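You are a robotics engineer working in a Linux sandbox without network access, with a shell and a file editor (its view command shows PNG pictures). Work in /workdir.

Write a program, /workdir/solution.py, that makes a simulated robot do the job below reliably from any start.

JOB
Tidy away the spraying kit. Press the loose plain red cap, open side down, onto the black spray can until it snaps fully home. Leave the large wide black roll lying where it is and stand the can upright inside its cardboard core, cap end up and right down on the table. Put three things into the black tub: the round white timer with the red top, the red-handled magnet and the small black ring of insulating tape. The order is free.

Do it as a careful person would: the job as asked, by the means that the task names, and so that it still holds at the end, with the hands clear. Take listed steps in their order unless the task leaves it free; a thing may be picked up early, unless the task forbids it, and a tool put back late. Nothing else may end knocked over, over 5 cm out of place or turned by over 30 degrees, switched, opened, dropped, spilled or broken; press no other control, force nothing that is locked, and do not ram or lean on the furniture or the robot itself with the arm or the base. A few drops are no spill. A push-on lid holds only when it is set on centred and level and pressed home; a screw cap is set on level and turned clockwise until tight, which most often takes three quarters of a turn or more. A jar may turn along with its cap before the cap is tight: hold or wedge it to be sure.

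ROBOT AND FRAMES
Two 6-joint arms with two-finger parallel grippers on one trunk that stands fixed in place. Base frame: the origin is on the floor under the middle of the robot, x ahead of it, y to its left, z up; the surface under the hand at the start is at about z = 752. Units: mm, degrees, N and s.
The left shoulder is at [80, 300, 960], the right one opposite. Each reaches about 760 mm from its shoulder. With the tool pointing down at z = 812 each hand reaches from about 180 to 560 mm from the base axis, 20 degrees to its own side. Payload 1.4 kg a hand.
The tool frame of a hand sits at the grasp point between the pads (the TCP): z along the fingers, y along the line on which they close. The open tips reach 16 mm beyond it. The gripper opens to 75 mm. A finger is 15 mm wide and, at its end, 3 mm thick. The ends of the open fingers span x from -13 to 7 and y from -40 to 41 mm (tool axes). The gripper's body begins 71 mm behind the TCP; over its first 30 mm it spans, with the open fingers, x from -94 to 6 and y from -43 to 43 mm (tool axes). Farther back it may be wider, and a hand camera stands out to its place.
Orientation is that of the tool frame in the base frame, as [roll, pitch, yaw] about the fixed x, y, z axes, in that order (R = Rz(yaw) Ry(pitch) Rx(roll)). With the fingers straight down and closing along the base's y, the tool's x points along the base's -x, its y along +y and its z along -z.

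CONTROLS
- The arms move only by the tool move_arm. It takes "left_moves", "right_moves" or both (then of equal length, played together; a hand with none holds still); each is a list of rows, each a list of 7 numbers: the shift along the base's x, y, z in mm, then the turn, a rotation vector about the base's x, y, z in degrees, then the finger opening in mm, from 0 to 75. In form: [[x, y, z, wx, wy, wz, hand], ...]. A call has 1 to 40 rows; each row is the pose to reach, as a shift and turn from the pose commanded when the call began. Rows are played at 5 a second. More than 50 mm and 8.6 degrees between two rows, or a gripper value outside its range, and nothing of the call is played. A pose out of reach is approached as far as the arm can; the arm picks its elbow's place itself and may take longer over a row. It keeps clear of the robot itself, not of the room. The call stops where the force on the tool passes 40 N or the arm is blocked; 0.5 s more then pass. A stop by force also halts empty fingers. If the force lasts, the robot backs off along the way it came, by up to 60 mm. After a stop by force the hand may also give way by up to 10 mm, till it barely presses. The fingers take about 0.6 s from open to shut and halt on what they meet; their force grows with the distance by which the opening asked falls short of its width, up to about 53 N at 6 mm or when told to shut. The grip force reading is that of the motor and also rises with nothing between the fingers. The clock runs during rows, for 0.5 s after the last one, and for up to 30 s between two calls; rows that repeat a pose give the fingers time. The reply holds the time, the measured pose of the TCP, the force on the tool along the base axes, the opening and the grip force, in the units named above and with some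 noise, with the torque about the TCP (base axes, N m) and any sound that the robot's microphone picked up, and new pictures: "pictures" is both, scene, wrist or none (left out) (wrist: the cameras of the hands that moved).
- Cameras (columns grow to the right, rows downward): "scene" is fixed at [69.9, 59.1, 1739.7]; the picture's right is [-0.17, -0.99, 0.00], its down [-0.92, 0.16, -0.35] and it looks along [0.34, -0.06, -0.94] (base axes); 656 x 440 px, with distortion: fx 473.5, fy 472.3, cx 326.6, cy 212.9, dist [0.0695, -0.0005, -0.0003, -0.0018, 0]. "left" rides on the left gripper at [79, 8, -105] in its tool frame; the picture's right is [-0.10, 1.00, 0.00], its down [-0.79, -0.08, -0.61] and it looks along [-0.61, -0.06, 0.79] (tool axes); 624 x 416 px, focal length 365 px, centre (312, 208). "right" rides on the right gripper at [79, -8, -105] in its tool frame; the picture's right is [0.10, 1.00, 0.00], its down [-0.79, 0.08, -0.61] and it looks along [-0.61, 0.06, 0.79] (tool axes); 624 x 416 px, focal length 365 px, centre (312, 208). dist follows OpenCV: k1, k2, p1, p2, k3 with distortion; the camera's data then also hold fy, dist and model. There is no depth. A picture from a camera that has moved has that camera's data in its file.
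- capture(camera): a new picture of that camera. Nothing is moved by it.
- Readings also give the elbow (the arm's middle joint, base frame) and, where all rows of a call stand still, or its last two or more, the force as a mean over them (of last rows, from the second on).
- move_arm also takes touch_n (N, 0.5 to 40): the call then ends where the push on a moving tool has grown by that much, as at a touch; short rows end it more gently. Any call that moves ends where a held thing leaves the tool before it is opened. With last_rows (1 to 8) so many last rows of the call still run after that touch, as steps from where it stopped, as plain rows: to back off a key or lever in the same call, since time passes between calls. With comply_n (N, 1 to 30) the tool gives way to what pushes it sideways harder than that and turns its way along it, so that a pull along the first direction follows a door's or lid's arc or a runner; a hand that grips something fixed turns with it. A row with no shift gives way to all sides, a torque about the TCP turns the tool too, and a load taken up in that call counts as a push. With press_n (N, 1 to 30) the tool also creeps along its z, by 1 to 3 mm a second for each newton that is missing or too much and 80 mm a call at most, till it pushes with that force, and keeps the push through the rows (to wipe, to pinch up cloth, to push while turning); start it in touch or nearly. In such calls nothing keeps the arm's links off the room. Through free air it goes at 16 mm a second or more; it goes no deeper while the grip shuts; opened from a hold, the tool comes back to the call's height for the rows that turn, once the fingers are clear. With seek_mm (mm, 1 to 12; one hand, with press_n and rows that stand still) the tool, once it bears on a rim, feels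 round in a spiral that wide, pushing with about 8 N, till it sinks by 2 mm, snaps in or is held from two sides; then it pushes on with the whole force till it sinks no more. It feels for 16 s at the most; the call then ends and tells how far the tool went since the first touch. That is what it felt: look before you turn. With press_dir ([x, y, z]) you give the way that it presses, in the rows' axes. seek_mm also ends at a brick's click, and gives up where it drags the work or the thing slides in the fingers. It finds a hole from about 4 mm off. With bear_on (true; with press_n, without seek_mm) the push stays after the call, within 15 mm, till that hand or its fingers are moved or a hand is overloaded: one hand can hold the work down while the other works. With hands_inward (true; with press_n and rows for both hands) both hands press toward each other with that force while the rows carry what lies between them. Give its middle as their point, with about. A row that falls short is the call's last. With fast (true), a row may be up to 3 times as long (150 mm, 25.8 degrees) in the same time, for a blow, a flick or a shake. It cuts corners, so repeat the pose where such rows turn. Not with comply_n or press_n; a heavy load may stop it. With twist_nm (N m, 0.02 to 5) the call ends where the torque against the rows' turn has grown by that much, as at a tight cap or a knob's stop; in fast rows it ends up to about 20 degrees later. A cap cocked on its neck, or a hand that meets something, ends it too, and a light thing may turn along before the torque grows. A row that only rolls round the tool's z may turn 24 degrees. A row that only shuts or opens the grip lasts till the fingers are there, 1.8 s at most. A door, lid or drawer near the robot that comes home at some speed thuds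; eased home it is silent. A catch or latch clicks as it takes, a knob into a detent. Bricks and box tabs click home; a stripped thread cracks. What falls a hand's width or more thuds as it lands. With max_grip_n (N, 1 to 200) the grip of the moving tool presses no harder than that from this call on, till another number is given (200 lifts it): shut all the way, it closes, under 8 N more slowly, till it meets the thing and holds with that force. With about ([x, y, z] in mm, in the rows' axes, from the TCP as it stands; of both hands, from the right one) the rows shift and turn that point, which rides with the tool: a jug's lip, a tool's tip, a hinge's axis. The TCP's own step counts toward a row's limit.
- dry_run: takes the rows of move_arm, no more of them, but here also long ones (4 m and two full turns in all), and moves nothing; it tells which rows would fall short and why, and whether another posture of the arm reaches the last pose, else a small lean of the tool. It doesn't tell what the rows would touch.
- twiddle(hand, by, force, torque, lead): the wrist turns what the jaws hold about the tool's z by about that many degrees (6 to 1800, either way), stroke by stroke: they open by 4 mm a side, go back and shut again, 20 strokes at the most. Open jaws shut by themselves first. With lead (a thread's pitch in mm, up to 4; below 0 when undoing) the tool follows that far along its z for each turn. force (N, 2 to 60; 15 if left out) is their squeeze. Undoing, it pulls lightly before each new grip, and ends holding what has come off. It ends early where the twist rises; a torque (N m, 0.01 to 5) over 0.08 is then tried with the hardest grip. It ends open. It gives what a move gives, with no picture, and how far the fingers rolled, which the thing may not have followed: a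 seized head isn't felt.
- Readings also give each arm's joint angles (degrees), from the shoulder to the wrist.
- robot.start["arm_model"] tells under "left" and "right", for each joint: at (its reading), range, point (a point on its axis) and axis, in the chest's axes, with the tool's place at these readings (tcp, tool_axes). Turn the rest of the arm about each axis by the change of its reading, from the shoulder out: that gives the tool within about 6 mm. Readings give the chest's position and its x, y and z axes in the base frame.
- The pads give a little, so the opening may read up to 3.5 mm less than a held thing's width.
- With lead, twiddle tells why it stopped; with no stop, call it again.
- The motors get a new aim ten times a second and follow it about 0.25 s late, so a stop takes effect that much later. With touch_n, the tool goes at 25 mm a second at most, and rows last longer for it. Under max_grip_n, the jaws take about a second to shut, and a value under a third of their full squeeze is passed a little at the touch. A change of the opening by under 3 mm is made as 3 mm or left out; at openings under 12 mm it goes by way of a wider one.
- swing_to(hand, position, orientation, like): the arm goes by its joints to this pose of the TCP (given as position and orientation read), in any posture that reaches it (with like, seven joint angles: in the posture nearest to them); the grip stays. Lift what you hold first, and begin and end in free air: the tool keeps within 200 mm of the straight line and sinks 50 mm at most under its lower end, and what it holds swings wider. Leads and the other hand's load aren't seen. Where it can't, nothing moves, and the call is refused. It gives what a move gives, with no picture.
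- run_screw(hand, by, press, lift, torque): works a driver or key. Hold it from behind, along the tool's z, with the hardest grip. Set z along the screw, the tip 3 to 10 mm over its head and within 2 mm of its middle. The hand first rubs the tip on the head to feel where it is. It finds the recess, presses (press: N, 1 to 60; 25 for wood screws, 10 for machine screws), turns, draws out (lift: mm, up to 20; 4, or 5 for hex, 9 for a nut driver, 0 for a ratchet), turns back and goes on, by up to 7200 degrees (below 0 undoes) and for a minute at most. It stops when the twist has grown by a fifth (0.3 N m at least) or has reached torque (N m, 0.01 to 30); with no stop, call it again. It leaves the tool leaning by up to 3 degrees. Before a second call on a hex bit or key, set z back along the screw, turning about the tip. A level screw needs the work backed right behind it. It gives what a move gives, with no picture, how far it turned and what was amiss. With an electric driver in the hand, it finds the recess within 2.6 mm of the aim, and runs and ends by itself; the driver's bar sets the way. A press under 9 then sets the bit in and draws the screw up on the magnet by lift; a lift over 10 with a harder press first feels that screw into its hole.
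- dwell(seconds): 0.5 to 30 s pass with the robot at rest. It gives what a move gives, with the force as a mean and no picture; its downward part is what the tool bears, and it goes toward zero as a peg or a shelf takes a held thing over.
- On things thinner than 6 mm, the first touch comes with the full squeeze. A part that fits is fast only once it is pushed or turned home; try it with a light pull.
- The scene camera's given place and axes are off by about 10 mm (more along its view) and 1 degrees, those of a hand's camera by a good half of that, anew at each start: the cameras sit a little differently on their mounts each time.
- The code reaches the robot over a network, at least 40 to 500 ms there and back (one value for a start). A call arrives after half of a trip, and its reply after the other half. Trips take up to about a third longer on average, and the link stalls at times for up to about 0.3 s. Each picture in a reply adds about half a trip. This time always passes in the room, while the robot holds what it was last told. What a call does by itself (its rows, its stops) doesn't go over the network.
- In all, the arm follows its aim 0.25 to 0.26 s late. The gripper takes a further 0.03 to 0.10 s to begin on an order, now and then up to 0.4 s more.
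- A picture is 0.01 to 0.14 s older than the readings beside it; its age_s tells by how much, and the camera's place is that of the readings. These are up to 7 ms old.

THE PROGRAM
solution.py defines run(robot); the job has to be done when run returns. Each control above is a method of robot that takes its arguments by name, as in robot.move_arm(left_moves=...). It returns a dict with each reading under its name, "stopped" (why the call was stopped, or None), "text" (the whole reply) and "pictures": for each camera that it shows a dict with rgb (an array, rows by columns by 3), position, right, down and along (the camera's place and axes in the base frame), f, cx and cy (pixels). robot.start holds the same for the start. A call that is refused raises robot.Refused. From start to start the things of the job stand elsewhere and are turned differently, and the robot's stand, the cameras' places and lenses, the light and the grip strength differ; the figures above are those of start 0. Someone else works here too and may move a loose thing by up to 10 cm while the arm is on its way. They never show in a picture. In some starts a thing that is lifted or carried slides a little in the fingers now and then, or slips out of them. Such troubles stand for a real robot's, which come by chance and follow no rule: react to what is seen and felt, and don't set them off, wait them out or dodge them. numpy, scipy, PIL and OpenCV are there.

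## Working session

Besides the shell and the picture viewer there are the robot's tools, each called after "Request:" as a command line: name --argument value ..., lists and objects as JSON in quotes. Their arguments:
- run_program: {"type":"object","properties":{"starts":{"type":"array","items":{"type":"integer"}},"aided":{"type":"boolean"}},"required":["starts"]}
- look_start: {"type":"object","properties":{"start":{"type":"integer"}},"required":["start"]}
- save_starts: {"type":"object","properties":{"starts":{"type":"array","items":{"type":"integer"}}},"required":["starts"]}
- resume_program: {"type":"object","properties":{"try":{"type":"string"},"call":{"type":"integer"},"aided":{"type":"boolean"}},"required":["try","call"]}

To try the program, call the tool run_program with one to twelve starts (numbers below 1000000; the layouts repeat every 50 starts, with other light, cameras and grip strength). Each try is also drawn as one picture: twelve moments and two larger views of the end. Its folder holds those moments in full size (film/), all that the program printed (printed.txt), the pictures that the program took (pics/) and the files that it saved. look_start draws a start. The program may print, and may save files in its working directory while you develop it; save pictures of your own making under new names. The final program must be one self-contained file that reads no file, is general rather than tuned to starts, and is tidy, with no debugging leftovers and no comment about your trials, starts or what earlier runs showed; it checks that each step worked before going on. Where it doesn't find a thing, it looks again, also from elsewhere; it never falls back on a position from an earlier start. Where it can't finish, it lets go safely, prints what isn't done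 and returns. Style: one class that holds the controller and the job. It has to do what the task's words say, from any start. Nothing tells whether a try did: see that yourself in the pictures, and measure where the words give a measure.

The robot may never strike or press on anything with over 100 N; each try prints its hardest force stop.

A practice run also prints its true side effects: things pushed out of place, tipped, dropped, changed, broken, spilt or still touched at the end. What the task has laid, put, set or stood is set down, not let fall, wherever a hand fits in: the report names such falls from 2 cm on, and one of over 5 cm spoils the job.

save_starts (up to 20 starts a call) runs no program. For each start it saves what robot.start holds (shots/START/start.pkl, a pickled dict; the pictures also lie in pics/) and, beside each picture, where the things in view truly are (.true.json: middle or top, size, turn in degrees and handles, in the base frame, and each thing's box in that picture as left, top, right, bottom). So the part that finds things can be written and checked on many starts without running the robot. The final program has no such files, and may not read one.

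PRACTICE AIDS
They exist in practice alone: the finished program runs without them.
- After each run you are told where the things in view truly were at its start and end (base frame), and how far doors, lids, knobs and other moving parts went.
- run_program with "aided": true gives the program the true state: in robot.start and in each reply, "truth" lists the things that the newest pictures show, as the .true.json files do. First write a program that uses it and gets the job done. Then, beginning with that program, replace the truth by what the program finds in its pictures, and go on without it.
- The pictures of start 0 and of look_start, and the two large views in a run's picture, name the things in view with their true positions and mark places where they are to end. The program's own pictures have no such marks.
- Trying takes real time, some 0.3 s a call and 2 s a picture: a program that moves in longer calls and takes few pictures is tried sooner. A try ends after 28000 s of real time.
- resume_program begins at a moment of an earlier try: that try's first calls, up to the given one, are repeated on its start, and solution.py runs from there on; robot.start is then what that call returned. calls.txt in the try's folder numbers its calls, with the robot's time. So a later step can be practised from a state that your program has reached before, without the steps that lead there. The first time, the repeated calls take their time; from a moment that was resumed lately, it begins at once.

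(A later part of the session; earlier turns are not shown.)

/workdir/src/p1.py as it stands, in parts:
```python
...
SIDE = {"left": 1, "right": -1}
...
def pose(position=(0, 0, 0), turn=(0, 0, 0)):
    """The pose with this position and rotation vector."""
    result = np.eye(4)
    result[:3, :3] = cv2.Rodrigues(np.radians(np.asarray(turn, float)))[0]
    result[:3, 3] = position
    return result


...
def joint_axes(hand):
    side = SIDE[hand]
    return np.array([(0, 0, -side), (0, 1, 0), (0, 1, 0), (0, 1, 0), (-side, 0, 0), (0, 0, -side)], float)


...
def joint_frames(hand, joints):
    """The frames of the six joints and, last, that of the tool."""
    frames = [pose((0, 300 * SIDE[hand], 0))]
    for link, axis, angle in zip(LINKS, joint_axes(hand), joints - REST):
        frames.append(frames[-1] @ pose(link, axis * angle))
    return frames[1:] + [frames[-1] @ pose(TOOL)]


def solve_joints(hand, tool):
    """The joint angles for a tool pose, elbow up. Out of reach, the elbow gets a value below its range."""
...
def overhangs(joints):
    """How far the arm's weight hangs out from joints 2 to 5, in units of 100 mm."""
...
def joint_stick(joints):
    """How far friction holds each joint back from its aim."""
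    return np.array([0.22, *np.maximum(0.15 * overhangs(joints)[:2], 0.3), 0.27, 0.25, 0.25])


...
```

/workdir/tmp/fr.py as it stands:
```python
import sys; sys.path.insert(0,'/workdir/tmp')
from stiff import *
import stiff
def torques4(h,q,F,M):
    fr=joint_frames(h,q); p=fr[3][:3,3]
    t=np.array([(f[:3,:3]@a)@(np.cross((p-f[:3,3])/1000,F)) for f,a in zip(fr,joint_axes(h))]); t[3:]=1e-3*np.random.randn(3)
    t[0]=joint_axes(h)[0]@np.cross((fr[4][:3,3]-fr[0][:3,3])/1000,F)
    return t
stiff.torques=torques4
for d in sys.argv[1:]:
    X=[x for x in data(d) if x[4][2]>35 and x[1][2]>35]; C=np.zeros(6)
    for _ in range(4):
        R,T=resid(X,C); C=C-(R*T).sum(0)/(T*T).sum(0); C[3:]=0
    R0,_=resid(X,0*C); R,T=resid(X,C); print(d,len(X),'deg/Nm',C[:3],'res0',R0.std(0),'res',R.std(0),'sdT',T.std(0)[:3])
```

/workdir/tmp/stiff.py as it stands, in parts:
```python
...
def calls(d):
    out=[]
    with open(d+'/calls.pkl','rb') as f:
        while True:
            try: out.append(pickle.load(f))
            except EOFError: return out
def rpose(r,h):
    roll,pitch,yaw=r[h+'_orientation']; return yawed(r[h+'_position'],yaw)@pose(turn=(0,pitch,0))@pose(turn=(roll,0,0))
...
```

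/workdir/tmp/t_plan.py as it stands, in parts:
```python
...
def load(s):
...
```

```bash
cd /workdir && cut -c1-210 runs/012_start6/log.txt | grep -v "^ *[0-9.]* *search" | sed -n 1,140p
```

```text
  2.9   g l [ 255.  300. 1060.] miss [ 0.4 -0.7  0.1  0.2 -0.1 -0.5] F [-1.9, 0.4, -4.3] b0 o 75.1 
  5.8   g r [ 255. -300. 1060.] miss [ 0.9  2.1 -0.1 -0.2 -0.  -0.1] F [-0.3, -2.1, -4.2] b0 o 75.1 
  5.8 LOOK 1 scene  
  5.8 SURVEY {'tub': [762, 64, 750], 'roll': [670, -204, 750], 'cap': [460, 86, 750], 'timer': [606, 136, 750], 'tape': [509, 213, 750], 'can': [507, -22, 750], 'magnet': [584, -351, 750]} real 31 cpu 11 s, cal
 20.2   g r [ 405.  -30. 1020.] miss [-0.8 -2.2  0.6  0.2  0.2  0.2] F [-7.2, -7.6, -4.8] b0 o 75.1 
 20.2 LOOK 2 right roll 0.3/0.00; cap 1.0/0.88; timer 1.0/0.90; tape 1.0/0.89; tub 0.6/0.80; can 0.8/0.51; roll 0.3/0.80  MOVED tub [ 7.4 -3.4  0. ] MOVED roll [ 8.3 -6.4  0. ] MOVED cap [ 4.2 -4.7 -0. ] MOVED 
 24.2   g r [ 420.  -17. 1020.] miss [ 1.6 -0.3 -0.5  0.1 -0.   0.1] F [-5.8, -2.9, -3.9] b0 o 75.1 
 24.2 LOOK 3 right cap 0.7/0.90; timer 1.0/0.90; tape 1.0/0.90; tub 0.6/0.70; can 0.5/0.64  MOVED tub [ 3.  -1.7  0. ] MOVED cap [ 1.6  1.5 -0. ] MOVED timer [ 2.7 -0.1 -0. ] MOVED tape [ 3.2  0.7 -0.1] MOVED m
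 29.3   g r [ 438.  -30. 1020.] miss [-1.1  1.7 -0.2 -0.5 -0.2 -0.5] F [-4.4, -3.2, -3.7] b0 o 75.1 
 29.3 LOOK 4 right roll 1.0/0.82; cap 0.2/0.89; timer 1.0/0.89; tape 1.0/0.88; tub 0.9/0.82; can 0.8/0.59  MOVED tub [3.5 5.9 0. ] MOVED roll [ 6.5  4.8 -0. ] MOVED cap [3.  3.6 0. ] MOVED timer [ 2.7  4.7 -0. 
 29.3 PLAN cap right tilt 30 at [ 1.2  0.  33. ] w 64 from [469.  86. 750.] hd 43 gap 17 -> can [  0.   0. 147.] hd 31 gap 13 score 8.8
 35.5   g r [469.  87. 889.] miss [-0.7 -1.   1.1  0.4  0.5  0.5] F [-6.1, -4.8, -1.2] b0 o 75.1 
 36.9   g r [469.  87. 839.] miss [-2.4 -0.3 -0.8 -0.2 -0.  -0.4] F [0.9, 0.4, 1.5] b0 o 75.1 
 36.9 LOOK 5 right cap 0.7/0.89; timer 0.4/0.87; tape 0.8/0.87; tub 0.3/0.74 
 36.9   fingers r 75 -> 75.1 grip 0.0
 38.7   g r [469.  87. 834.] miss [-0.8 -0.9 -2.6 -0.1  0.3 -0.1] F [-5.8, -5.3, 0.2] b0 o 75.1 
 39.7   g r [469.  87. 816.] miss [ 2.5  0.8  2.8 -0.  -0.1  0. ] F [0.5, 1.4, 2.2] b0 o 75.1 
 40.8   g r [469.  87. 816.] miss [-0.3 -1.2 -3.6  0.1  0.   0. ] F [-2.6, -2.0, -0.4] b0 o 75.1 
 41.8   g r [469.  87. 796.] miss [ 1.1  0.8  4.7  0.2 -0.6  0.3] F [-2.7, -1.6, 1.2] b0 o 75.1 
 42.8   g r [469.  87. 785.] miss [-3.6 -2.4 -6.1 -0.1  1.2 -0.1] F [-2.8, -2.4, 0.6] b0 o 75.1 
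 42.8 LOOK 6 right cap 0.8/0.83; timer 0.5/0.84; tape 0.1/0.00; tub 0.1/0.00; can 0.1/0.00 
 44.5   g r [470.  87. 783.] miss [ 1.1  1.7 -0.6 -0.1 -0.3 -0.2] F [7.9, 7.6, -3.2] b0 o 75.1 
 47.1   fingers r 0 -> 62.4 grip 7.5
 48.5   g r [472.  89. 809.] miss [ 1.5  1.9  0.2 -0.  -0.3  0. ] F [-3.4, -5.1, -2.5] b0 o 62.4 
 50.9   g r [473.  91. 909.] miss [ 1.5 -1.4  4.3  0.1 -0.3  0.2] F [-2.7, -1.0, -2.3] b0 o 62.4 
 52.9   g r [ 495.    0. 1010.] miss [-1.6  0.2 -5.1 -0.1  0.2  0.2] F [-0.1, 0.9, -0.4] b0 o 62.4 
 54.5   g r [ 517.  -90. 1011.] miss [-0.5 -0.2  1.   0.3  0.  -0.4] F [11.6, 4.2, 4.4] b0 o 62.4 
 54.5 LOOK 7 right cap 0.7/0.85 d[ 1.9  0.1  0.2  0.  -0.4 -0.1]; roll 0.2/0.88; timer 0.8/0.84; tape 1.0/0.91; tub 0.1/0.00; can 0.7/0.70 
 57.1   g r [518. -19. 981.] miss [-1.4 -1.5  1.6 -0.4  0.3  0.4] F [-6.3, -4.7, -2.5] b0 o 62.4 
 57.1 LOOK 8 right cap 0.7/0.78 d[-0.1 -0.1  0.   0.  -0.1 -0. ]; timer 0.5/0.83; tape 1.0/0.91; tub 0.4/0.78; can 0.4/0.49 
 59.6   g r [517. -20. 966.] miss [ 0.1  2.  -0.9  0.2 -0.2 -0.2] F [-7.4, -4.4, -4.9] b0 o 65.3 
 60.7   g r [517. -20. 949.] miss [ 0.7 -0.4  1.3 -0.1 -0.1  0.1] F [12.1, 7.2, 3.4] b0 o 65.3 
 61.7   g r [517. -20. 935.] miss [ 0.3  0.  -1.6 -0.   0.   0. ] F [7.7, 4.2, 1.2] b0 o 65.3 
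 62.7   g r [517. -20. 934.] miss [ 0.3  0.  -0.9 -0.   0.   0. ] F [6.0, 3.8, 1.5] b0 o 65.3 
 64.2   fingers r 0 -> 65.1 grip 24.1
 66.2   g r [517. -20. 933.] miss [-0.4 -0.5 -3.2  0.2 -0.  -0.2] F [-5.2, -3.3, 3.5] b-9 o 64.8 
 67.6   g r [517. -20. 930.] miss [-0.6 -0.9 -1.8  0.2  0.8  0.2] F [1.0, 0.4, 13.4] b-15 o 64.8 
 69.0   g r [517. -20. 928.] miss [-0.8 -2.3 -2.3  0.2  0.2  0.1] F [0.8, 0.8, 15.0] b-20 o 64.8  heard: snap
 71.9   g r [517. -20. 926.] miss [ 2.2  1.2  4.2  0.  -0.3  0.1] F [-10.1, -7.2, -3.8] b0 o 64.8 
 73.1   fingers r 75 -> 74.8 grip 0.1
 74.1   g r [519. -18. 938.] miss [-0.1  0.7 -2.6 -0.4 -0.1  0.1] F [-4.4, -3.2, -2.4] b0 o 74.8 
 75.2   g r [519. -18. 952.] miss [ 0.3  1.1  4.3 -0.2 -0.4 -0.1] F [-0.1, -0.8, 0.1] b0 o 74.8 
 76.5   g r [519. -18. 983.] miss [-1.2 -0.1  1.1 -0.   0.1 -0.1] F [-11.5, -6.5, -5.0] b0 o 74.8 
 76.5   fingers r 75 -> 74.8 grip 0.1
 76.5 LOOK 9 right cap 0.7/0.76; timer 0.5/0.83; tape 1.0/0.91; tub 0.6/0.76  MOVED cap [-2.4 -0.9  0.1]
 78.3   g r [519. -17. 999.] miss [ 1.4 -0.2  0.7  0.  -0.   0.1] F [-6.5, -4.2, -3.3] b0 o 74.8 
 82.6   g r [ 255. -300. 1060.] miss [-2.  -0.6  1.2  0.  -0.2  0.3] F [-0.7, 2.1, -1.2] b0 o 74.8 
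 82.6 LOOK 10 scene roll 1.0/0.79; timer 1.0/0.89; tape 1.0/0.84; tub 1.0/0.76; magnet 1.0/0.71; can 1.0/0.84  MOVED can [ 2.1 -0.6  0. ]
 82.6 SURVEY {'tub': [777, 65, 750], 'roll': [686, -206, 750], 'timer': [615, 138, 750], 'tape': [518, 213, 750], 'can': [518, -21, 750], 'magnet': [599, -354, 750]} real 247 cpu 22 s, call 44
 91.1   g l [ 562.  143. 1020.] miss [-0.  -1.2 -1.4 -0.2  0.2  0.4] F [-10.7, 2.8, -5.1] b0 o 75.1 
 91.1 LOOK 11 left roll 0.7/0.83; tub 0.8/0.75; can 0.1/0.00; can 0.1/0.00 
 94.8   g l [ 507.  121. 1020.] miss [-0.4  1.7  0.6  0.1 -0.2  0.2] F [-9.8, 5.1, -6.0] b0 o 75.1 
 94.8 LOOK 12 left timer 0.7/0.89; tub 1.0/0.80; can 0.2/0.00; can 0.2/0.00  MOVED magnet [-2.2 -0.5 -0. ]
 99.3   g l [ 550.  277. 1020.] miss [ 1.1  1.8  0.3 -0.2 -0.1 -0.2] F [0.6, -0.2, 0.3] b0 o 75.1 
 99.3 LOOK 13 left roll 1.0/0.71; timer 1.0/0.87; tub 1.0/0.73; can 1.0/0.80; magnet 0.1/0.00  MOVED tub [0.7 2.1 0. ] MOVED roll [ 2.   1.4 -0.1] MOVED magnet [2.6 0.4 0. ]
 99.3 PLAN timer left tilt 55 at [-5.7  0.  38. ] w 62 from [616. 138. 750.] hd -4 gap 15 -> None [ 515. -195.  750.] hd -47 gap 14 score 10.5
106.1   g l [611. 138. 850.] miss [-1.  -2.1 -0.9  0.4  0.2  0.2] F [-0.7, 0.7, 1.4] b0 o 75.1 
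106.1 LOOK 14 left timer 1.0/0.87; tub 0.8/0.66 
106.1   fingers l 75 -> 75.1 grip 0.1
107.8   g l [611. 137. 847.] miss [-0.2 -0.2  1.1 -0.1  0.  -0.1] F [-4.7, 2.8, 1.0] b0 o 75.1 
108.8   g l [611. 137. 832.] miss [-1.6  0.7 -1.5 -0.1  0.4  0.1] F [-2.0, 0.8, 2.5] b0 o 75.1 
109.8   g l [611. 137. 815.] miss [ 0.   0.1 -0.9 -0.1 -0.1 -0.1] F [-0.4, 1.0, 1.7] b0 o 75.1 
110.8   g l [611. 137. 798.] miss [ 0.3 -0.3  0.4  0.1 -0.2  0.1] F [0.0, -0.4, 2.2] b0 o 75.1 
111.9   g l [611. 137. 790.] miss [-1.4  0.6 -0.1  0.   0.  -0.1] F [-2.0, 0.7, 2.8] b0 o 75.1 
111.9 LOOK 15 left timer 1.0/0.63; tub 0.3/0.87 
113.5   g l [610. 138. 789.] miss [ 2.3 -0.7  1.4 -0.1 -0.3 -0.2] F [-3.8, 1.4, 1.0] b0 o 75.1 
115.8   fingers l 0 -> 61.6 grip 20.3
116.8   g l [613. 138. 792.] miss [ 0.3 -0.8 -1.   0.1 -0.1  0.1] F [2.3, -0.6, -4.1] b1 o 61.6 
118.2   g l [613. 138. 815.] miss [-2.9  1.3 -4.6 -0.1  0.8  0.2] F [1.5, -1.1, -3.9] b1 o 61.6 
122.5   g l [ 610.  139. 1011.] miss [ 0.2  1.7 -3.4 -0.1  0.8 -0. ] F [-8.4, 3.6, -5.6] b1 o 61.6 
125.8   g l [ 507. -110. 1035.] miss [ 2.  -0.5  2.8 -0.2 -0.7 -0.2] F [-5.7, 6.8, -5.9] b1 o 61.6 
128.6   g l [ 513. -192.  820.] miss [-2.   1.3 -0.5  0.2  0.5 -0.1] F [-7.3, 8.0, 0.2] b1 o 61.6 
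128.6 LOOK 16 left timer 0.7/0.58 d[ 0.3  0.1  0.5 -0.2  1.2  0.1]; roll 1.0/0.50  MOVED timer [-1.8  2.7 -1.9]
130.5   g l [ 512. -192.  820.] miss [-0.5  1.7 -3.7  0.1  0.5 -0.1] F [4.9, -4.5, -1.6] b1 o 61.6 
131.5   g l [ 512. -192.  800.] miss [-0.7  0.7  1.   0.1  0.1  0.1] F [-4.4, 4.5, 0.1] b1 o 61.6 
132.5   g l [ 512. -192.  789.] miss [-0.6 -1.4  1.4  0.1 -0.1  0.1] F [-11.8, 11.3, 1.8] b1 o 61.6 
133.8   g l [ 511. -193.  790.] miss [ 0.8 -0.8 -0.4 -0.1 -0.4  0. ] F [-3.8, 4.6, 1.6] b0 o 61.6 
134.8   fingers l 71 -> 71.6 grip 0.1
135.8   g l [ 513. -195.  799.] miss [ 1.1 -1.6  3.4 -0.  -0.6  0. ] F [-0.9, 0.3, -2.3] b0 o 71.6 
136.9   g l [ 513. -195.  813.] miss [ 1.5 -0.6  3.1 -0.1 -0.3 -0. ] F [-3.0, 2.7, -2.0] b0 o 71.6 
138.1   g l [ 513. -195.  847.] miss [ 0.7 -1.3  0.9  0.2 -0.5 -0. ] F [2.3, -3.6, -0.9] b0 o 71.6 
139.1   fingers l 75 -> 75.1 grip 0.1
139.1 LOOK 17 left roll 0.9/0.64; timer 1.0/0.86; magnet 0.4/0.62 
142.9   g l [379. -70. 954.] miss [-1.1  2.4 -2.8 -0.1  1.   0.1] F [0.9, -0.6, -1.5] b0 o 75.1 
147.2   g l [ 255.  300. 1060.] miss [ 1.1 -1.4  3.5  0.1 -0.8 -0.4] F [-1.1, -0.2, -2.7] b0 o 75.1 
147.2 LOOK 18 scene roll 1.0/0.79; timer 1.0/0.89; tape 1.0/0.84; tub 1.0/0.75; magnet 1.0/0.70; can 1.0/0.84 
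147.2 SURVEY {'tub': [778, 65, 750], 'roll': [688, -207, 750], 'timer': [515, -197, 750], 'tape': [519, 213, 750], 'can': [518, -23, 750], 'magnet': [599, -355, 750]} real 428 cpu 37 s, call 79
147.2 SLIDE left tilt 70 at [-86.8  26.6  81.1] from [778.4  65.4] to [582.8 129.3] score -19.0
156.0   g l [705.  13. 871.] miss [-3.  -2.1 -1.7  0.4  0.3 -0.1] F [-9.5, 4.3, 0.7] b0 o 75.1 
156.0 LOOK 19 left roll 0.6/0.63; tub 0.2/0.74 
158.1   fingers l 28 -> 28.4 grip 0.0
159.1   g l [705.  11. 853.] miss [ 2.7  1.8  4.  -0.5 -0.3 -0.1] F [8.9, -2.7, -0.1] b0 o 28.4 
160.2   g l [705.  11. 854.] miss [ -4.3   0.9 -12.2   0.2   1.3  -0.2] F [-9.1, 4.4, 0.2] b0 o 28.4 
161.2   g l [705.  11. 838.] miss [ 2.2 -1.7  8.  -0.1 -0.6  0.2] F [-6.8, 2.3, 2.2] b0 o 28.4 
161.2 TROUBLE the left hand met something on its way down to the tub
162.2   g l [707.   9. 854.] miss [ 1.1  0.4 -0.2 -0.   0.   0. ] F [9.2, -4.2, -3.6] b0 o 28.4 
163.3   g l [707.   9. 868.] miss [-0.8 -0.2 -1.8 -0.  -0.1  0. ] F [10.2, -3.7, -2.7] b0 o 28.4 
165.1   g l [707.   9. 936.] miss [ 0.4 -0.3  4.9 -0.2 -0.4  0.1] F [-3.4, 0.4, -1.2] b0 o 28.4 
166.3   fingers l 75 -> 75.1 grip 0.0
171.8   g l [ 255.  300. 1060.] miss [ 0.7  2.8 -2.7 -0.1  0.2 -0.4] F [-0.6, -0.6, -1.1] b0 o 75.1 
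171.8 LOOK 20 scene roll 1.0/0.79; timer 1.0/0.87; tape 1.0/0.85; tub 1.0/0.75; magnet 1.0/0.70; can 1.0/0.84 
171.8 SURVEY {'tub': [776, 65, 750], 'roll': [687, -208, 750], 'timer': [516, -197, 750], 'tape': [520, 213, 750], 'can': [518, -22, 751], 'magnet': [599, -355, 750]} real 486 cpu 41 s, call 91
171.8 SLIDE left tilt 70 at [-86.8  26.6  81.1] from [776.4  64.8] to [630.1 112.9] score -16.9
180.6   g l [703.  12. 871.] miss [-2.  -2.5 -1.8  0.3  0.3  0.1] F [-16.2, 6.9, 1.8] b0 o 75.1 
180.6 LOOK 21 left roll 0.6/0.61; tub 0.2/0.70 
182.7   fingers l 28 -> 27.5 grip 0.0
183.8   g l [703.  11. 855.] miss [-0.9  0.6 -1.3  0.1  0.6 -0.3] F [0.6, 0.3, 1.8] b0 o 27.5 
184.8   g l [703.  11. 837.] miss [-0.2 -0.4 -0.8 -0.1  0.2 -0.1] F [0.1, 0.7, 1.8] b0 o 27.5 
185.8   g l [703.  11. 833.] miss [-1.   1.4 -1.6  0.1  0.3 -0.1] F [-2.4, 0.3, 1.3] b0 o 27.5 
185.8 LOOK 22 left roll 0.6/0.81; tub 0.3/0.59 
188.9   fingers l 0 -> 2.7 grip 26.7
190.3   g l [684.  18. 833.] miss [ 1.5  2.  -1.   0.   0.3 -0.1] F [10.1, -3.9, -3.6] b0 o 2.7 
191.8   g l [666.  24. 833.] miss [-0.5  0.2 -1.5  0.1  0.4 -0.1] F [8.1, -1.8, -2.4] b0 o 2.7 
193.2   g l [648.  30. 833.] miss [-1.6 -0.1 -1.4 -0.4  0.1 -0.1] F [9.0, -3.4, -2.6] b0 o 2.7 
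194.7   g l [629.  36. 833.] miss [-0.  -0.5 -1.4  0.   0.4 -0.1] F [5.5, -1.9, -2.9] b0 o 2.7 
196.1   g l [611.  42. 834.] miss [-0.9  0.6 -1.5  0.4  0.2 -0.1] F [5.1, -1.1, -2.1] b0 o 2.7 
197.5   g l [593.  48. 834.] miss [-0.9  0.8 -1.2 -0.   0.3 -0. ] F [4.5, -1.0, -4.2] b0 o 2.7 
198.9   g l [575.  54. 834.] miss [-0.7  0.4 -1.1 -0.   0.1 -0.1] F [5.1, -1.4, -3.0] b0 o 2.7 
200.4   g l [556.  60. 834.] miss [-0.3  0.4 -0.8  0.   0.2 -0.1] F [4.2, -1.1, -3.6] b0 o 2.7 
201.8   fingers l 28 -> 27.8 grip 0.1
202.9   g l [556.  61. 841.] miss [ 1.4 -1.5  6.3  0.3  1.3 -0.2] F [0.3, 0.5, -2.8] b0 o 27.8 
203.9   g l [556.  61. 855.] miss [ 4.1 -2.2  4.4 -0.1 -0.4  0.1] F [4.4, -2.2, -2.2] b0 o 27.8 
204.9   g l [556.  61. 873.] miss [-0.   0.9  2.5 -0.3 -0.6  0.1] F [3.9, -1.5, -3.4] b0 o 27.8 
206.4   fingers l 75 -> 75.1 grip 0.0
206.4 LOOK 23 left roll 0.7/0.53; tub 0.4/0.81; can 0.3/0.68 
209.2   g l [554.  62. 974.] miss [ 1.1 -0.9  0.4  0.  -0.  -0.1] F [5.5, -2.6, -1.8] b0 o 75.1 
213.5   g l [ 255.  300. 1060.] miss [ 0.8  0.8  0.8 -0.3 -0.3  0. ] F [0.5, -0.8, -2.4] b0 o 75.1 
213.5 LOOK 24 scene roll 1.0/0.79; timer 1.0/0.87; tape 1.0/0.84; tub 1.0/0.73; magnet 1.0/0.70; can 1.0/0.85 
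213.5 SURVEY {'tub': [629, 115, 750], 'roll': [686, -208, 750], 'timer': [517, -198, 750], 'tape': [520, 213, 750], 'can': [519, -21, 750], 'magnet': [599, -354, 750]} real 603 cpu 46 s, call 116
213.5 PLAN magnet right tilt 25 at [ 2.7  0.  52. ] w 24 from [ 599. -354.  750.] hd -6 gap 16 -> None [485.  60. 750.] hd 28 gap 12 score -7.9
236.3   g r [ 602. -355.  859.] miss [ 1.7 -0.  -0.8  0.1  0.4 -0.3] F [-13.9, 2.3, -1.3] b0 o 74.8 
236.3 LOOK 25 right roll 0.7/0.77; magnet 0.8/0.74 
238.3   fingers r 48 -> 47.8 grip 0.1
239.3   g r [ 602. -356.  858.] miss [-1.4  0.  -5.   0.   0.6  0. ] F [7.1, 0.1, -0.9] b0 o 47.8 
240.3   g r [ 601. -356.  837.] miss [ 1.4  0.4  6.2  0.1 -0.6  0.1] F [9.3, -2.4, -0.5] b0 o 47.8 
241.4   g r [ 601. -356.  828.] miss [-1.4 -0.8  0.1 -0.  -0.3  0.1] F [1.4, 0.0, 2.1] b0 o 47.8 
242.4   g r [ 601. -356.  812.] miss [-1.6  0.3 -2.   0.   0.2 -0.1] F [1.1, 0.7, 0.7] b0 o 47.8 
243.4   g r [ 601. -356.  804.] miss [-3.9  0.5 -5.4  0.   1.2 -0. ] F [-6.8, 0.6, 0.6] b0 o 47.8 
243.4 LOOK 26 right roll 0.5/0.77; magnet 1.0/0.50 
245.2   g r [ 602. -356.  802.] miss [ 6.4 -1.   5.1 -0.1 -1.2  0.1] F [-6.1, 1.2, 0.8] b0 o 47.8 
```

```bash
cd /workdir && export OPENBLAS_NUM_THREADS=1 && python tmp/fr.py runs/012_start{0,1,3,4,5,6} && python - <<'E'
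import sys; sys.path.insert(0,'/workdir/tmp')
from stiff import *
c=calls('runs/012_start6')
n,name,kw,r,_=c[84]
print(kw); print(r['text'])
E
```

```text
runs/012_start0 87 deg/Nm [0.03 0.73 0.59] res0 [0.12 0.95 0.67 0.66 0.2  0.22] res [0.12 0.52 0.49 0.64 0.2  0.22] sdT [0.39 1.1  0.71]
runs/012_start1 201 deg/Nm [0.06 0.63 0.5 ] res0 [0.12 0.76 0.7  0.73 0.25 0.19] res [0.12 0.51 0.52 0.71 0.25 0.19] sdT [0.41 0.91 0.63]
runs/012_start3 41 deg/Nm [0.13 0.81 0.53] res0 [0.16 1.08 0.76 0.71 0.26 0.29] res [0.15 0.47 0.57 0.7  0.26 0.29] sdT [0.36 1.22 0.81]
runs/012_start4 205 deg/Nm [0.05 0.66 0.53] res0 [0.12 0.78 0.73 0.71 0.24 0.22] res [0.12 0.55 0.64 0.71 0.23 0.22] sdT [0.41 0.88 0.61]
runs/012_start5 291 deg/Nm [0.13 0.63 0.72] res0 [0.16 1.06 1.36 1.86 0.25 0.24] res [0.16 0.79 0.88 1.91 0.24 0.24] sdT [0.3  1.32 1.34]
runs/012_start6 71 deg/Nm [0.07 0.7  0.55] res0 [0.13 0.93 0.78 0.89 0.31 0.21] res [0.12 0.62 0.67 0.88 0.3  0.21] sdT [0.43 1.04 0.59]
{'left_moves': [[3.5203660954665565, -0.4729269784744332, -7.755238802478061, -0.2693584411279843, -0.5094568275645511, -0.09960323676375454, 28.0], [6.21213291656818, -0.15682276427941133, -9.33931455315826, -0.526910522518349, -1.1314578756675435, -0.07702661832080548, 28.0]]}
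clock: 161.2
left_position: [715.5, -8.9, 833.4]
left_orientation: [165.8, 66.2, 129.9]
left_wrist_force: [-6.8, 2.3, 2.2]
left_moment: [0.1, 0.05, -0.04]
left_opening: 28.4
left_grasp_force: 0.0
left_joint angles: [23.5, 75.9, 0.0, 40.6, -3.1, 79.7, -10.6]
left_elbow: [313.0, 190.2, 1024.1]
right_position: [252.6, -313.3, 1060.4]
right_orientation: [179.9, 20.5, -178.8]
right_wrist_force: [2.2, 2.2, 0.1]
right_moment: [-0.04, -0.03, -0.05]
right_opening: 74.8
right_grasp_force: 0.0
right_joint angles: [-4.5, -22.8, 0.0, 103.8, 78.6, 87.9, -5.3]
right_elbow: [-22.2, -293.0, 1203.0]
left joints allow a turn about the tool's z of: [100.0, -130.0]
chest position: [0.0, 0.1, 959.9]
chest axes: [[1.0, 0.0, 0.0], [0.0, 1.0, 0.0], [0.0, 0.0, 1.0]]
```

```bash
cd /workdir && export OPENBLAS_NUM_THREADS=1 && cat > tmp/sid.py <<'E'
import sys; sys.path.insert(0,'/workdir/tmp')
from stiff import *
def seq(d):
    """per hand: list of (q0,F0,M0,rows,q1,F1,M1,ok,opening)"""
    out=[]; last={}
    for n,name,kw,r,_ in calls(d):
        if name!='move_arm': continue
        h='left' if 'left_moves' in kw else 'right'
        q=solve_joints(h,rpose(r,h)); rows=np.array(kw[h+'_moves'])
        now=Record(q=q,F=np.array(r[h+'_wrist_force']),M=np.array(r[h+'_moment']),o=r[h+'_opening'],grip=r[h+'_grasp_force'])
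        if h in last: out.append(Record(n=n,h=h,a=last[h],b=now,rows=rows[:,:6],ok=not r['stopped'] and min(q[2],last[h].q[2])>30 and abs(r[h+'_joint angles'][3]-q[2])<1, free=now.grip<2 and last[h].grip<2))
        last[h]=now
    return out
def jac(h,q,k=6):
    fr=joint_frames(h,q); p=fr[k][:3,3]
    ax=np.array([f[:3,:3]@a for f,a in zip(fr,joint_axes(h))])
    return np.array([np.cross(a,(p-f[:3,3])/1000) for f,a in zip(fr,ax)]), ax
def cmd_after(h,c0,row):
    f=joint_frames(h,c0)[-1]; g=pose(turn=row[3:])@f; g[:3,3]=f[:3,3]+row[:3]; return solve_joints(h,g)
if __name__=='__main__':
    S=[s for k in (0,1,3,4,5,6) for s in seq(f'runs/012_start{k}') if s.ok and s.free and 0<np.linalg.norm(s.rows[-1,:3])<60]
    print(len(S))
    def H(kind,h,x):
        q=x.q
        Jp,Jr=jac(h,q,6)
        if kind in (3,4,6):
            t=jac(h,q,kind)[0]@x.F; t[3:]=(Jr@x.M)[3:]
        elif kind=='pinv':
            t=np.r_[np.linalg.solve(np.linalg.pinv(Jp)[:,:3],x.F),(Jr@x.M)[3:]]
        elif kind=='3+M':
            t=jac(h,q,3)[0]@x.F+Jr@x.M; t[3:]=(Jr@x.M)[3:]
        elif kind=='4+M':
            t=jac(h,q,4)[0]@x.F+Jr@x.M; t[3:]=(Jr@x.M)[3:]
        return t
    for kind in (3,4,6,'pinv','3+M','4+M'):
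        C=np.zeros(6)
        for it in range(3):
            R=[];T=[];W=[]
            for s in S:
                t0,t1=H(kind,s.h,s.a),H(kind,s.h,s.b)
                r=cmd_after(s.h,s.a.q-C*t0,s.rows[-1])-(s.b.q-C*t1)
                Jp,Jr=jac(s.h,s.b.q); Wm=np.vstack([Jp.T*1000*np.pi/180,Jr.T/0.2])
                R.append(Wm@r); T.append(Wm*(t1-t0))
            R=np.array(R); T=np.array(T); C=C-np.linalg.lstsq(T.reshape(-1,6),R.ravel(),rcond=None)[0]
            if it==0: R0=R
        print(kind,'C',C,'res',R.std(0)*[1,1,1,.2,.2,.2],'res0',R0.std(0)*[1,1,1,.2,.2,.2])
E
python tmp/sid.py
```

```text
412
3 C [0.02 0.64 0.66 5.93 0.9  1.8 ] res [1.86 1.92 6.16 0.48 0.53 0.25] res0 [2.23 1.76 9.22 0.5  0.72 0.27]
4 C [0.02 0.88 0.25 4.82 0.8  1.84] res [1.65 1.65 6.1  0.44 0.48 0.25] res0 [2.23 1.76 9.22 0.5  0.72 0.27]
6 C [ 0.02  0.62 -0.3  -0.06  0.54  2.02] res [2.61 2.05 7.9  0.45 0.55 0.25] res0 [2.23 1.76 9.22 0.5  0.72 0.27]
pinv C [ 0.02  0.87 -0.06  2.73  0.71  1.96] res [2.03 1.85 6.53 0.46 0.5  0.25] res0 [2.23 1.76 9.22 0.5  0.72 0.27]
3+M C [0.03 0.63 0.72 4.91 0.85 1.79] res [1.87 1.95 6.28 0.48 0.53 0.25] res0 [2.23 1.76 9.22 0.5  0.72 0.27]
4+M C [0.02 0.9  0.28 4.02 0.76 1.83] res [1.63 1.61 6.16 0.44 0.48 0.25] res0 [2.23 1.76 9.22 0.5  0.72 0.27]
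```

```bash
cd /workdir && export OPENBLAS_NUM_THREADS=1 && cat > tmp/sid2.py <<'E'
import sys; sys.path.insert(0,'/workdir/tmp')
from sid import *
from scipy.optimize import least_squares
def prep(d):
    out=[]
    for s in seq(d):
        q0=s.a.q
        s.path=np.array([cmd_after(s.h,q0,r)-q0 for r in s.rows])
        # sensitivity of the path's end to the origin
        s.A=np.array([(cmd_after(s.h,q0+0.1*e,s.rows[-1])-q0-s.path[-1])/0.1 for e in np.eye(6)]).T
        Jp,Jr=jac(s.h,s.b.q); s.W=np.vstack([Jp.T*1000*np.pi/180,Jr.T])
        s.oh0,s.oh1=overhangs(q0),overhangs(s.b.q)
        t=jac(s.h,s.b.q,3)[0]@s.b.F; t[3:]=(Jr@s.b.M)[3:]; s.t=t
        s.dq=s.b.q-q0; s.len=np.linalg.norm(s.rows[-1,:3]); out.append(s)
    return out
if __name__=='__main__':
    D={k:prep(f'runs/012_start{k}') for k in (0,1,3,4,5,6)}
    pickle.dump(D,open('tmp/sid.pkl','wb'))
    for k in (6,):
      for s in D[k]:
        if s.h=='left' and 50<s.n<118: print(s.n,len(s.rows),'cmd',s.path[-1,1:4],'dq',s.dq[1:4],'diff',(s.path[-1]-s.dq)[1:4],'Flead',-s.t[1:4]*[.716,.716,5.7],'stick',joint_stick(s.b.q)[1:3])
E
python tmp/sid2.py
```

```text
51 12 cmd [  2.61  47.06 -76.98] dq [  2.34  47.57 -77.01] diff [ 0.27 -0.51  0.03] Flead [ 0.45  0.14 -0.59] stick [0.77 0.49]
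53 2 cmd [ 0.82 -0.71 -0.11] dq [ 0.7  -0.82  0.19] diff [ 0.12  0.11 -0.3 ] Flead [ 0.53 -0.31 -0.07] stick [0.78 0.49]
54 2 cmd [ 1.79  1.86 -2.75] dq [ 1.78  0.93 -2.31] diff [ 0.01  0.94 -0.44] Flead [ 0.8   0.18 -0.53] stick [0.78 0.48]
55 2 cmd [ 2.11  0.61 -3.19] dq [ 2.28  0.57 -3.35] diff [-0.17  0.04  0.16] Flead [ 0.51  0.18 -0.56] stick [0.78 0.47]
56 2 cmd [ 2.03  0.36 -2.36] dq [ 2.06  0.32 -2.53] diff [-0.04  0.03  0.18] Flead [ 0.64  0.33 -0.58] stick [0.78 0.47]
57 2 cmd [ 1.06  0.03 -0.92] dq [ 0.82  0.53 -1.14] diff [ 0.24 -0.51  0.22] Flead [ 0.82  0.16 -0.6 ] stick [0.78 0.46]
59 2 cmd [ 0.73 -1.73  0.25] dq [ 0.9  -1.36  0.15] diff [-0.17 -0.37  0.1 ] Flead [ 0.3  -0.3   0.01] stick [0.78 0.46]
60 4 cmd [-0.  0.  0.] dq [ 0.04 -0.11  0.05] diff [-0.04  0.11 -0.05] Flead [ 0.39 -0.11 -0.03] stick [0.78 0.46]
61 2 cmd [-2.13 -0.36 -0.28] dq [-0.06 -0.07  0.03] diff [-2.07 -0.28 -0.31] Flead [-1.22 -0.33 -0.05] stick [0.78 0.46]
62 4 cmd [-3.52 -0.03  3.51] dq [-3.1   0.04  3.98] diff [-0.42 -0.07 -0.47] Flead [-1.18 -0.4   0.21] stick [0.78 0.47]
63 10 cmd [-14.81 -21.82  36.86] dq [-12.83 -25.2   38.81] diff [-1.98  3.38 -1.95] Flead [-0.19 -0.91  0.49] stick [0.78 0.54]
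64 13 cmd [ 15.72 -31.59  16.54] dq [ 14.56 -31.83  16.  ] diff [1.17 0.24 0.55] Flead [-0.29 -0.43  0.16] stick [0.83 0.52]
65 11 cmd [ 20.11  11.71 -33.86] dq [ 19.45  12.73 -33.11] diff [ 0.66 -1.02 -0.75] Flead [ 0.33 -0.35 -0.6 ] stick [0.91 0.54]
67 3 cmd [-1.6   2.38 -3.01] dq [-0.08  1.49 -2.9 ] diff [-1.53  0.89 -0.11] Flead [-0.7  -0.02 -0.19] stick [0.92 0.54]
68 2 cmd [ 3.4  -0.15 -2.4 ] dq [ 1.42  0.93 -2.74] diff [ 1.99 -1.07  0.34] Flead [ 0.09 -0.28 -0.16] stick [0.92 0.54]
69 2 cmd [ 1.72 -1.64 -1.21] dq [ 1.73 -0.83 -1.1 ] diff [-0.01 -0.81 -0.11] Flead [ 0.64 -0.5  -0.72] stick [0.92 0.54]
70 2 cmd [0.62 0.17 1.09] dq [ 0.2  -0.02 -0.58] diff [0.42 0.19 1.67] Flead [ 0.56 -0.02 -0.48] stick [0.92 0.54]
71 2 cmd [ 0. -0.  0.] dq [-0.03  0.03 -0.39] diff [ 0.03 -0.03  0.39] Flead [ 0.07 -0.02 -0.59] stick [0.92 0.54]
72 2 cmd [-2.66 -0.16  1.58] dq [-1.02 -0.16  0.58] diff [-1.64  0.    1.  ] Flead [-0.81 -0.44  0.25] stick [0.92 0.54]
73 2 cmd [-1.51  0.07  1.97] dq [-1.41 -0.57  2.28] diff [-0.09  0.64 -0.31] Flead [-0.65 -0.52  0.53] stick [0.92 0.54]
74 3 cmd [-3.26 -0.82  4.37] dq [-2.95 -1.3   4.04] diff [-0.31  0.48  0.33] Flead [-0.48 -0.04  0.48] stick [0.92 0.55]
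75 2 cmd [0. 0. 0.] dq [-0.06  0.19 -0.12] diff [ 0.06 -0.19  0.12] Flead [-0.89 -0.44  0.3 ] stick [0.92 0.55]
77 10 cmd [-41.11  39.94  22.6 ] dq [-40.73  37.39  24.52] diff [-0.38  2.55 -1.93] Flead [-0.56 -0.25  0.46] stick [0.68 0.49]
78 18 cmd [-48.21  22.23  40.87] dq [-48.55  21.8   41.29] diff [ 0.35  0.43 -0.43] Flead [-0.02 -0.38  0.28] stick [0.3  0.42]
80 25 cmd [ 94.24 -62.83 -77.78] dq [ 92.06 -59.98 -79.12] diff [ 2.18 -2.85  1.34] Flead [ 0.49 -0.23  0.02] stick [0.94 0.57]
82 2 cmd [-0.  0. -0.] dq [ 0.12 -0.39 -0.01] diff [-0.12  0.39  0.01] Flead [ 0.53  0.08 -0.02] stick [0.94 0.57]
83 2 cmd [ 1.94 -0.05 -2.7 ] dq [ 2.09 -0.96 -1.84] diff [-0.15  0.9  -0.86] Flead [-0.16  0.32 -0.79] stick [0.95 0.57]
84 2 cmd [-1.38  1.82 -0.1 ] dq [-0.02  2.14 -0.37] diff [-1.37 -0.32  0.27] Flead [ 0.15 -0.4   0.57] stick [0.94 0.56]
85 2 cmd [ 2.76 -2.44 -1.54] dq [ 1.43 -2.43 -0.99] diff [ 1.32 -0.01 -0.55] Flead [ 0.83  0.1  -0.49] stick [0.95 0.57]
86 2 cmd [-2.63 -0.38  1.65] dq [-0.44 -0.92  1.36] diff [-2.19  0.54  0.28] Flead [-1.41 -0.27 -0.54] stick [0.95 0.57]
87 2 cmd [-1.83  1.59  1.38] dq [-2.03  1.35  0.55] diff [0.2  0.24 0.82] Flead [-1.18 -0.11  0.28] stick [0.95 0.57]
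88 6 cmd [ -2.95 -10.21  12.67] dq [ -3.38 -10.02  13.06] diff [ 0.43 -0.19 -0.39] Flead [-0.19 -0.19  0.22] stick [0.95 0.58]
89 2 cmd [0. 0. 0.] dq [-0.01  0.01  0.  ] diff [ 0.01 -0.01 -0.  ] Flead [-0.48 -0.11 -0.08] stick [0.95 0.58]
90 24 cmd [-89.87  74.19  65.69] dq [-89.49  73.2   66.23] diff [-0.38  1.   -0.54] Flead [ 0.02 -0.15  0.22] stick [0.3  0.42]
92 25 cmd [ 92.69 -62.91 -77.45] dq [ 91.05 -61.1  -78.31] diff [ 1.64 -1.8   0.85] Flead [ 1.08 -0.29  0.52] stick [0.94 0.57]
94 2 cmd [0. 0. 0.] dq [ 0.11 -0.28 -0.07] diff [-0.11  0.28  0.07] Flead [ 0.39 -0.13  0.26] stick [0.94 0.57]
95 2 cmd [ 1.16  2.62 -3.35] dq [ 1.26  1.07 -1.88] diff [-0.1   1.55 -1.47] Flead [ 0.64  0.33 -0.52] stick [0.94 0.56]
96 2 cmd [ 1.76  0.7  -3.08] dq [ 2.02  0.23 -2.73] diff [-0.26  0.47 -0.34] Flead [ 0.64  0.3  -0.55] stick [0.94 0.56]
97 2 cmd [ 0.33  0.19 -0.66] dq [ 0.09  0.84 -0.76] diff [ 0.25 -0.64  0.1 ] Flead [ 0.46  0.11 -0.51] stick [0.94 0.56]
99 4 cmd [ 0.  0. -0.] dq [ 0.04  0.3  -0.96] diff [-0.04 -0.3   0.96] Flead [ 0.67  0.3  -0.47] stick [0.94 0.56]
100 4 cmd [-8.07 12.8  -6.55] dq [-5.88 12.15 -5.91] diff [-2.19  0.65 -0.64] Flead [-1.2   0.17 -0.38] stick [0.91 0.54]
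101 4 cmd [-5.2  10.96 -6.02] dq [-5.12 10.65 -5.35] diff [-0.08  0.31 -0.67] Flead [-0.76  0.32 -0.33] stick [0.88 0.53]
102 4 cmd [-4.18  8.89 -5.1 ] dq [-4.33  9.44 -5.51] diff [ 0.15 -0.56  0.4 ] Flead [-0.77  0.57 -1.38] stick [0.85 0.51]
103 4 cmd [-3.49  7.09 -3.56] dq [-3.34  6.69 -2.97] diff [-0.15  0.4  -0.59] Flead [-0.85  0.21 -0.3 ] stick [0.83 0.5 ]
104 4 cmd [-3.46  7.42 -4.26] dq [-3.47  7.47 -4.01] diff [ 0.01 -0.05 -0.25] Flead [-0.58  0.32 -0.93] stick [0.8  0.48]
105 4 cmd [-3.05  6.46 -3.67] dq [-3.16  6.57 -3.33] diff [ 0.12 -0.1  -0.34] Flead [-1.13  0.03 -0.71] stick [0.77 0.47]
106 4 cmd [-2.75  6.03 -3.58] dq [-2.75  6.18 -3.63] diff [ 0.01 -0.15  0.05] Flead [-0.75  0.34 -0.3 ] stick [0.74 0.45]
107 4 cmd [-2.69  5.67 -3.04] dq [-2.72  5.69 -2.88] diff [ 0.03 -0.01 -0.16] Flead [-0.87  0.19 -0.63] stick [0.71 0.43]
108 2 cmd [ 0. -0. -0.] dq [ 0.09 -0.08  0.12] diff [-0.09  0.08 -0.12] Flead [-0.07  0.07  0.12] stick [0.71 0.43]
109 2 cmd [-1.35  0.05  1.84] dq [-2.47 -1.47  5.25] diff [ 1.13  1.53 -3.41] Flead [-0.7  -0.34  0.46] stick [0.72 0.45]
110 2 cmd [-1.16  1.43 -2.11] dq [-1.09  0.27 -0.95] diff [-0.08  1.16 -1.17] Flead [-0.61  0.36  0.06] stick [0.72 0.46]
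111 2 cmd [-2.91  0.83  3.07] dq [-3.23  1.33  1.69] diff [ 0.33 -0.5   1.38] Flead [-0.93  0.08  0.59] stick [0.71 0.47]
112 2 cmd [-0.  0. -0.] dq [0.02 0.07 0.13] diff [-0.02 -0.07 -0.13] Flead [-0.38  0.17  0.07] stick [0.71 0.47]
114 6 cmd [-12.71  -7.78  19.42] dq [-12.39  -7.44  19.74] diff [-0.33 -0.33 -0.32] Flead [-1.03  0.16 -0.46] stick [0.71 0.54]
115 18 cmd [-45.27   2.39  92.14] dq [-44.81   0.3   92.98] diff [-0.47  2.09 -0.85] Flead [-0.39 -0.44  0.33] stick [0.3  0.42]
```

```bash
cd /workdir && export OPENBLAS_NUM_THREADS=1 && cat > tmp/sid3.py <<'E'
import sys; sys.path.insert(0,'/workdir/tmp')
from sid2 import *
D=pickle.load(open('tmp/sid.pkl','rb'))
C=np.array([.716,.716,.716,5.7,5.7,5.7])
def run(p,useF=True,book=True,detail=False):
    b0=p[:6]; b1=p[6:8]; w1=p[8:14]*book; w2=p[14:20]*useF; Ls=p[20]; 
    R=[]; I=[]
    for k,S in D.items():
        L={h:np.zeros(6) for h in SIDE}
        for s in S:
            band=np.abs(b0).copy(); band[1:3]+=b1*np.abs(s.oh1[:2])
            l0=L[s.h]; q=np.zeros(6); extra=s.A@l0
            for i,c in enumerate(s.path):
                c=c+l0+extra*(i+1)/len(s.path); q=np.clip(q,c-band,c+band)
            planned=c-q; bk=c-s.dq
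            if s.ok and s.free and 0<s.len<60: R.append(s.W@(s.dq-q)); I.append((k,s.n,len(s.rows),s.len))
            if not s.ok: L[s.h]=np.zeros(6); continue
            f=np.exp(-s.len/Ls)
            L[s.h]=np.clip(planned+w1*f*(bk-planned)+w2*(-s.t*C-planned)*s.free,-1.2*band,1.2*band)
    R=np.array(R)
    return (R,I) if detail else (R*[1,1,1,4,4,2]).ravel()
p0=np.r_[.22,0,0,.27,.25,.25,.15,.15,np.zeros(12),100]
R,_=run(p0,detail=True); print('now',R.std(0),np.percentile(abs(R[:,2]),[50,90,99]))
p0[1:3]=.05; p0[8:20]=.2
for useF,book in ((0,0),(0,1),(1,0),(1,1)):
    r=least_squares(run,p0,args=(useF,book),loss='soft_l1',f_scale=3,x_scale=np.r_[np.ones(20)*.1,50],max_nfev=12)
    R,I=run(r.x,useF,book,True); print(useF,book,R.std(0),np.percentile(abs(R[:,2]),[50,90,99]),'\n  band',r.x[:8],'w1',r.x[8:14],'w2',r.x[14:20],r.x[20])
I=np.array(I)
for n in (2,3,4,5): m=I[:,2]==n; print(n,m.sum(),R[m].std(0))
for k in D: m=I[:,0]==k; print('start',k,m.sum(),R[m].std(0))
E
time python tmp/sid3.py
```

```text
now [2.62 2.13 8.23 0.5  0.7  0.33] [ 7.2  15.44 22.96]
0 0 [1.65 1.61 6.74 0.41 0.47 0.28] [ 3.9  13.91 21.37] 
  band [ 0.14 -0.01  0.05  0.15  0.25  0.22  0.08  0.03] w1 [0.2 0.2 0.2 0.2 0.2 0.2] w2 [0.2 0.2 0.2 0.2 0.2 0.2] 100.0
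0 1 [1.61 1.53 6.4  0.43 0.48 0.29] [ 3.74 12.34 21.52] 
  band [0.1  0.01 0.14 0.09 0.23 0.2  0.09 0.01] w1 [ 0.05 -0.17  0.44  0.17  0.18  0.19] w2 [0.2 0.2 0.2 0.2 0.2 0.2] 115.11455355690673
1 0 [1.5  1.36 7.23 0.42 0.54 0.24] [ 3.6  14.47 21.35] 
  band [ 0.09 -0.11 -0.01  0.13  0.16  0.22  0.21  0.05] w1 [0.2 0.2 0.2 0.2 0.2 0.2] w2 [0.24 0.88 0.59 0.47 0.26 0.28] 100.0
1 1 [1.39 1.31 7.16 0.39 0.48 0.21] [ 4.01 14.08 21.63] 
  band [ 0.07  0.04 -0.01  0.13  0.12  0.15  0.21  0.05] w1 [ 0.12 -0.57 -0.2  -0.3   0.18  0.05] w2 [0.21 0.78 0.67 0.24 0.28 0.29] 6.727189344570171
2 299 [1.47 1.28 5.12 0.36 0.49 0.17]
3 85 [1.15 1.41 8.87 0.51 0.44 0.26]
4 15 [ 0.9   1.15 10.95  0.29  0.39  0.16]
5 7 [1.15 0.89 4.28 0.28 0.35 0.14]
start 0 44 [1.16 1.26 3.18 0.33 0.37 0.16]
start 1 86 [1.47 1.2  5.41 0.37 0.59 0.17]
start 3 26 [1.39 1.4  4.56 0.33 0.4  0.19]
start 4 100 [1.43 1.23 4.96 0.3  0.49 0.15]
start 5 111 [0.99 1.39 8.77 0.5  0.35 0.26]
start 6 45 [1.9  1.26 5.73 0.37 0.59 0.16]
real	1m31.523s
user	1m23.756s
sys	0m0.156s
```

```bash
cd /workdir && export OPENBLAS_NUM_THREADS=1 && sed -i 's/extra=s.A@l0/extra=s.A@l0-l0/' tmp/sid3.py && time python tmp/sid3.py
```

```text
now [1.52 1.42 5.75 0.36 0.39 0.18] [ 1.75 11.86 20.64]
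0 0 [1.4  1.33 5.68 0.35 0.37 0.17] [ 1.69 11.85 20.59] 
  band [ 0.08  0.01 -0.04  0.15  0.18  0.18  0.16  0.1 ] w1 [0.2 0.2 0.2 0.2 0.2 0.2] w2 [0.2 0.2 0.2 0.2 0.2 0.2] 100.0
0 1 [1.37 1.24 5.69 0.33 0.36 0.19] [ 1.61 12.25 20.77] 
  band [0.09 0.01 0.09 0.16 0.16 0.17 0.16 0.08] w1 [ 0.14  0.36  0.31  0.51 -0.58 -0.81] w2 [0.2 0.2 0.2 0.2 0.2 0.2] 286.03853692106355
1 0 [1.31 1.26 5.69 0.34 0.35 0.17] [ 1.65 12.2  20.47] 
  band [0.09 0.   0.05 0.16 0.19 0.18 0.16 0.1 ] w1 [-0.05  0.63  1.98 -0.08  0.21 -0.06] w2 [0.1  0.03 0.51 0.72 0.29 0.01] 100.0
1 1 [1.29 1.24 5.64 0.33 0.34 0.17] [ 1.62 12.24 20.48] 
  band [0.09 0.   0.15 0.2  0.19 0.18 0.16 0.07] w1 [ 0.04  0.26 -0.   -0.44  0.03 -0.2 ] w2 [ 0.11  0.02  0.51  0.56  0.31 -0.08] 325.79485284552334
2 299 [1.36 1.12 3.18 0.26 0.36 0.15]
3 85 [1.15 1.52 6.99 0.51 0.29 0.18]
4 15 [0.72 1.04 9.32 0.22 0.35 0.16]
5 7 [0.82 0.83 1.3  0.13 0.25 0.16]
start 0 44 [1.08 1.19 1.96 0.23 0.23 0.17]
start 1 86 [1.27 0.94 2.15 0.21 0.36 0.15]
start 3 26 [1.22 1.36 2.93 0.23 0.45 0.17]
start 4 100 [1.22 1.01 2.24 0.22 0.33 0.14]
start 5 111 [1.19 1.49 8.29 0.5  0.29 0.19]
start 6 45 [1.77 1.08 2.91 0.26 0.45 0.17]
real	1m29.398s
user	1m26.655s
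sys	0m0.229s
```

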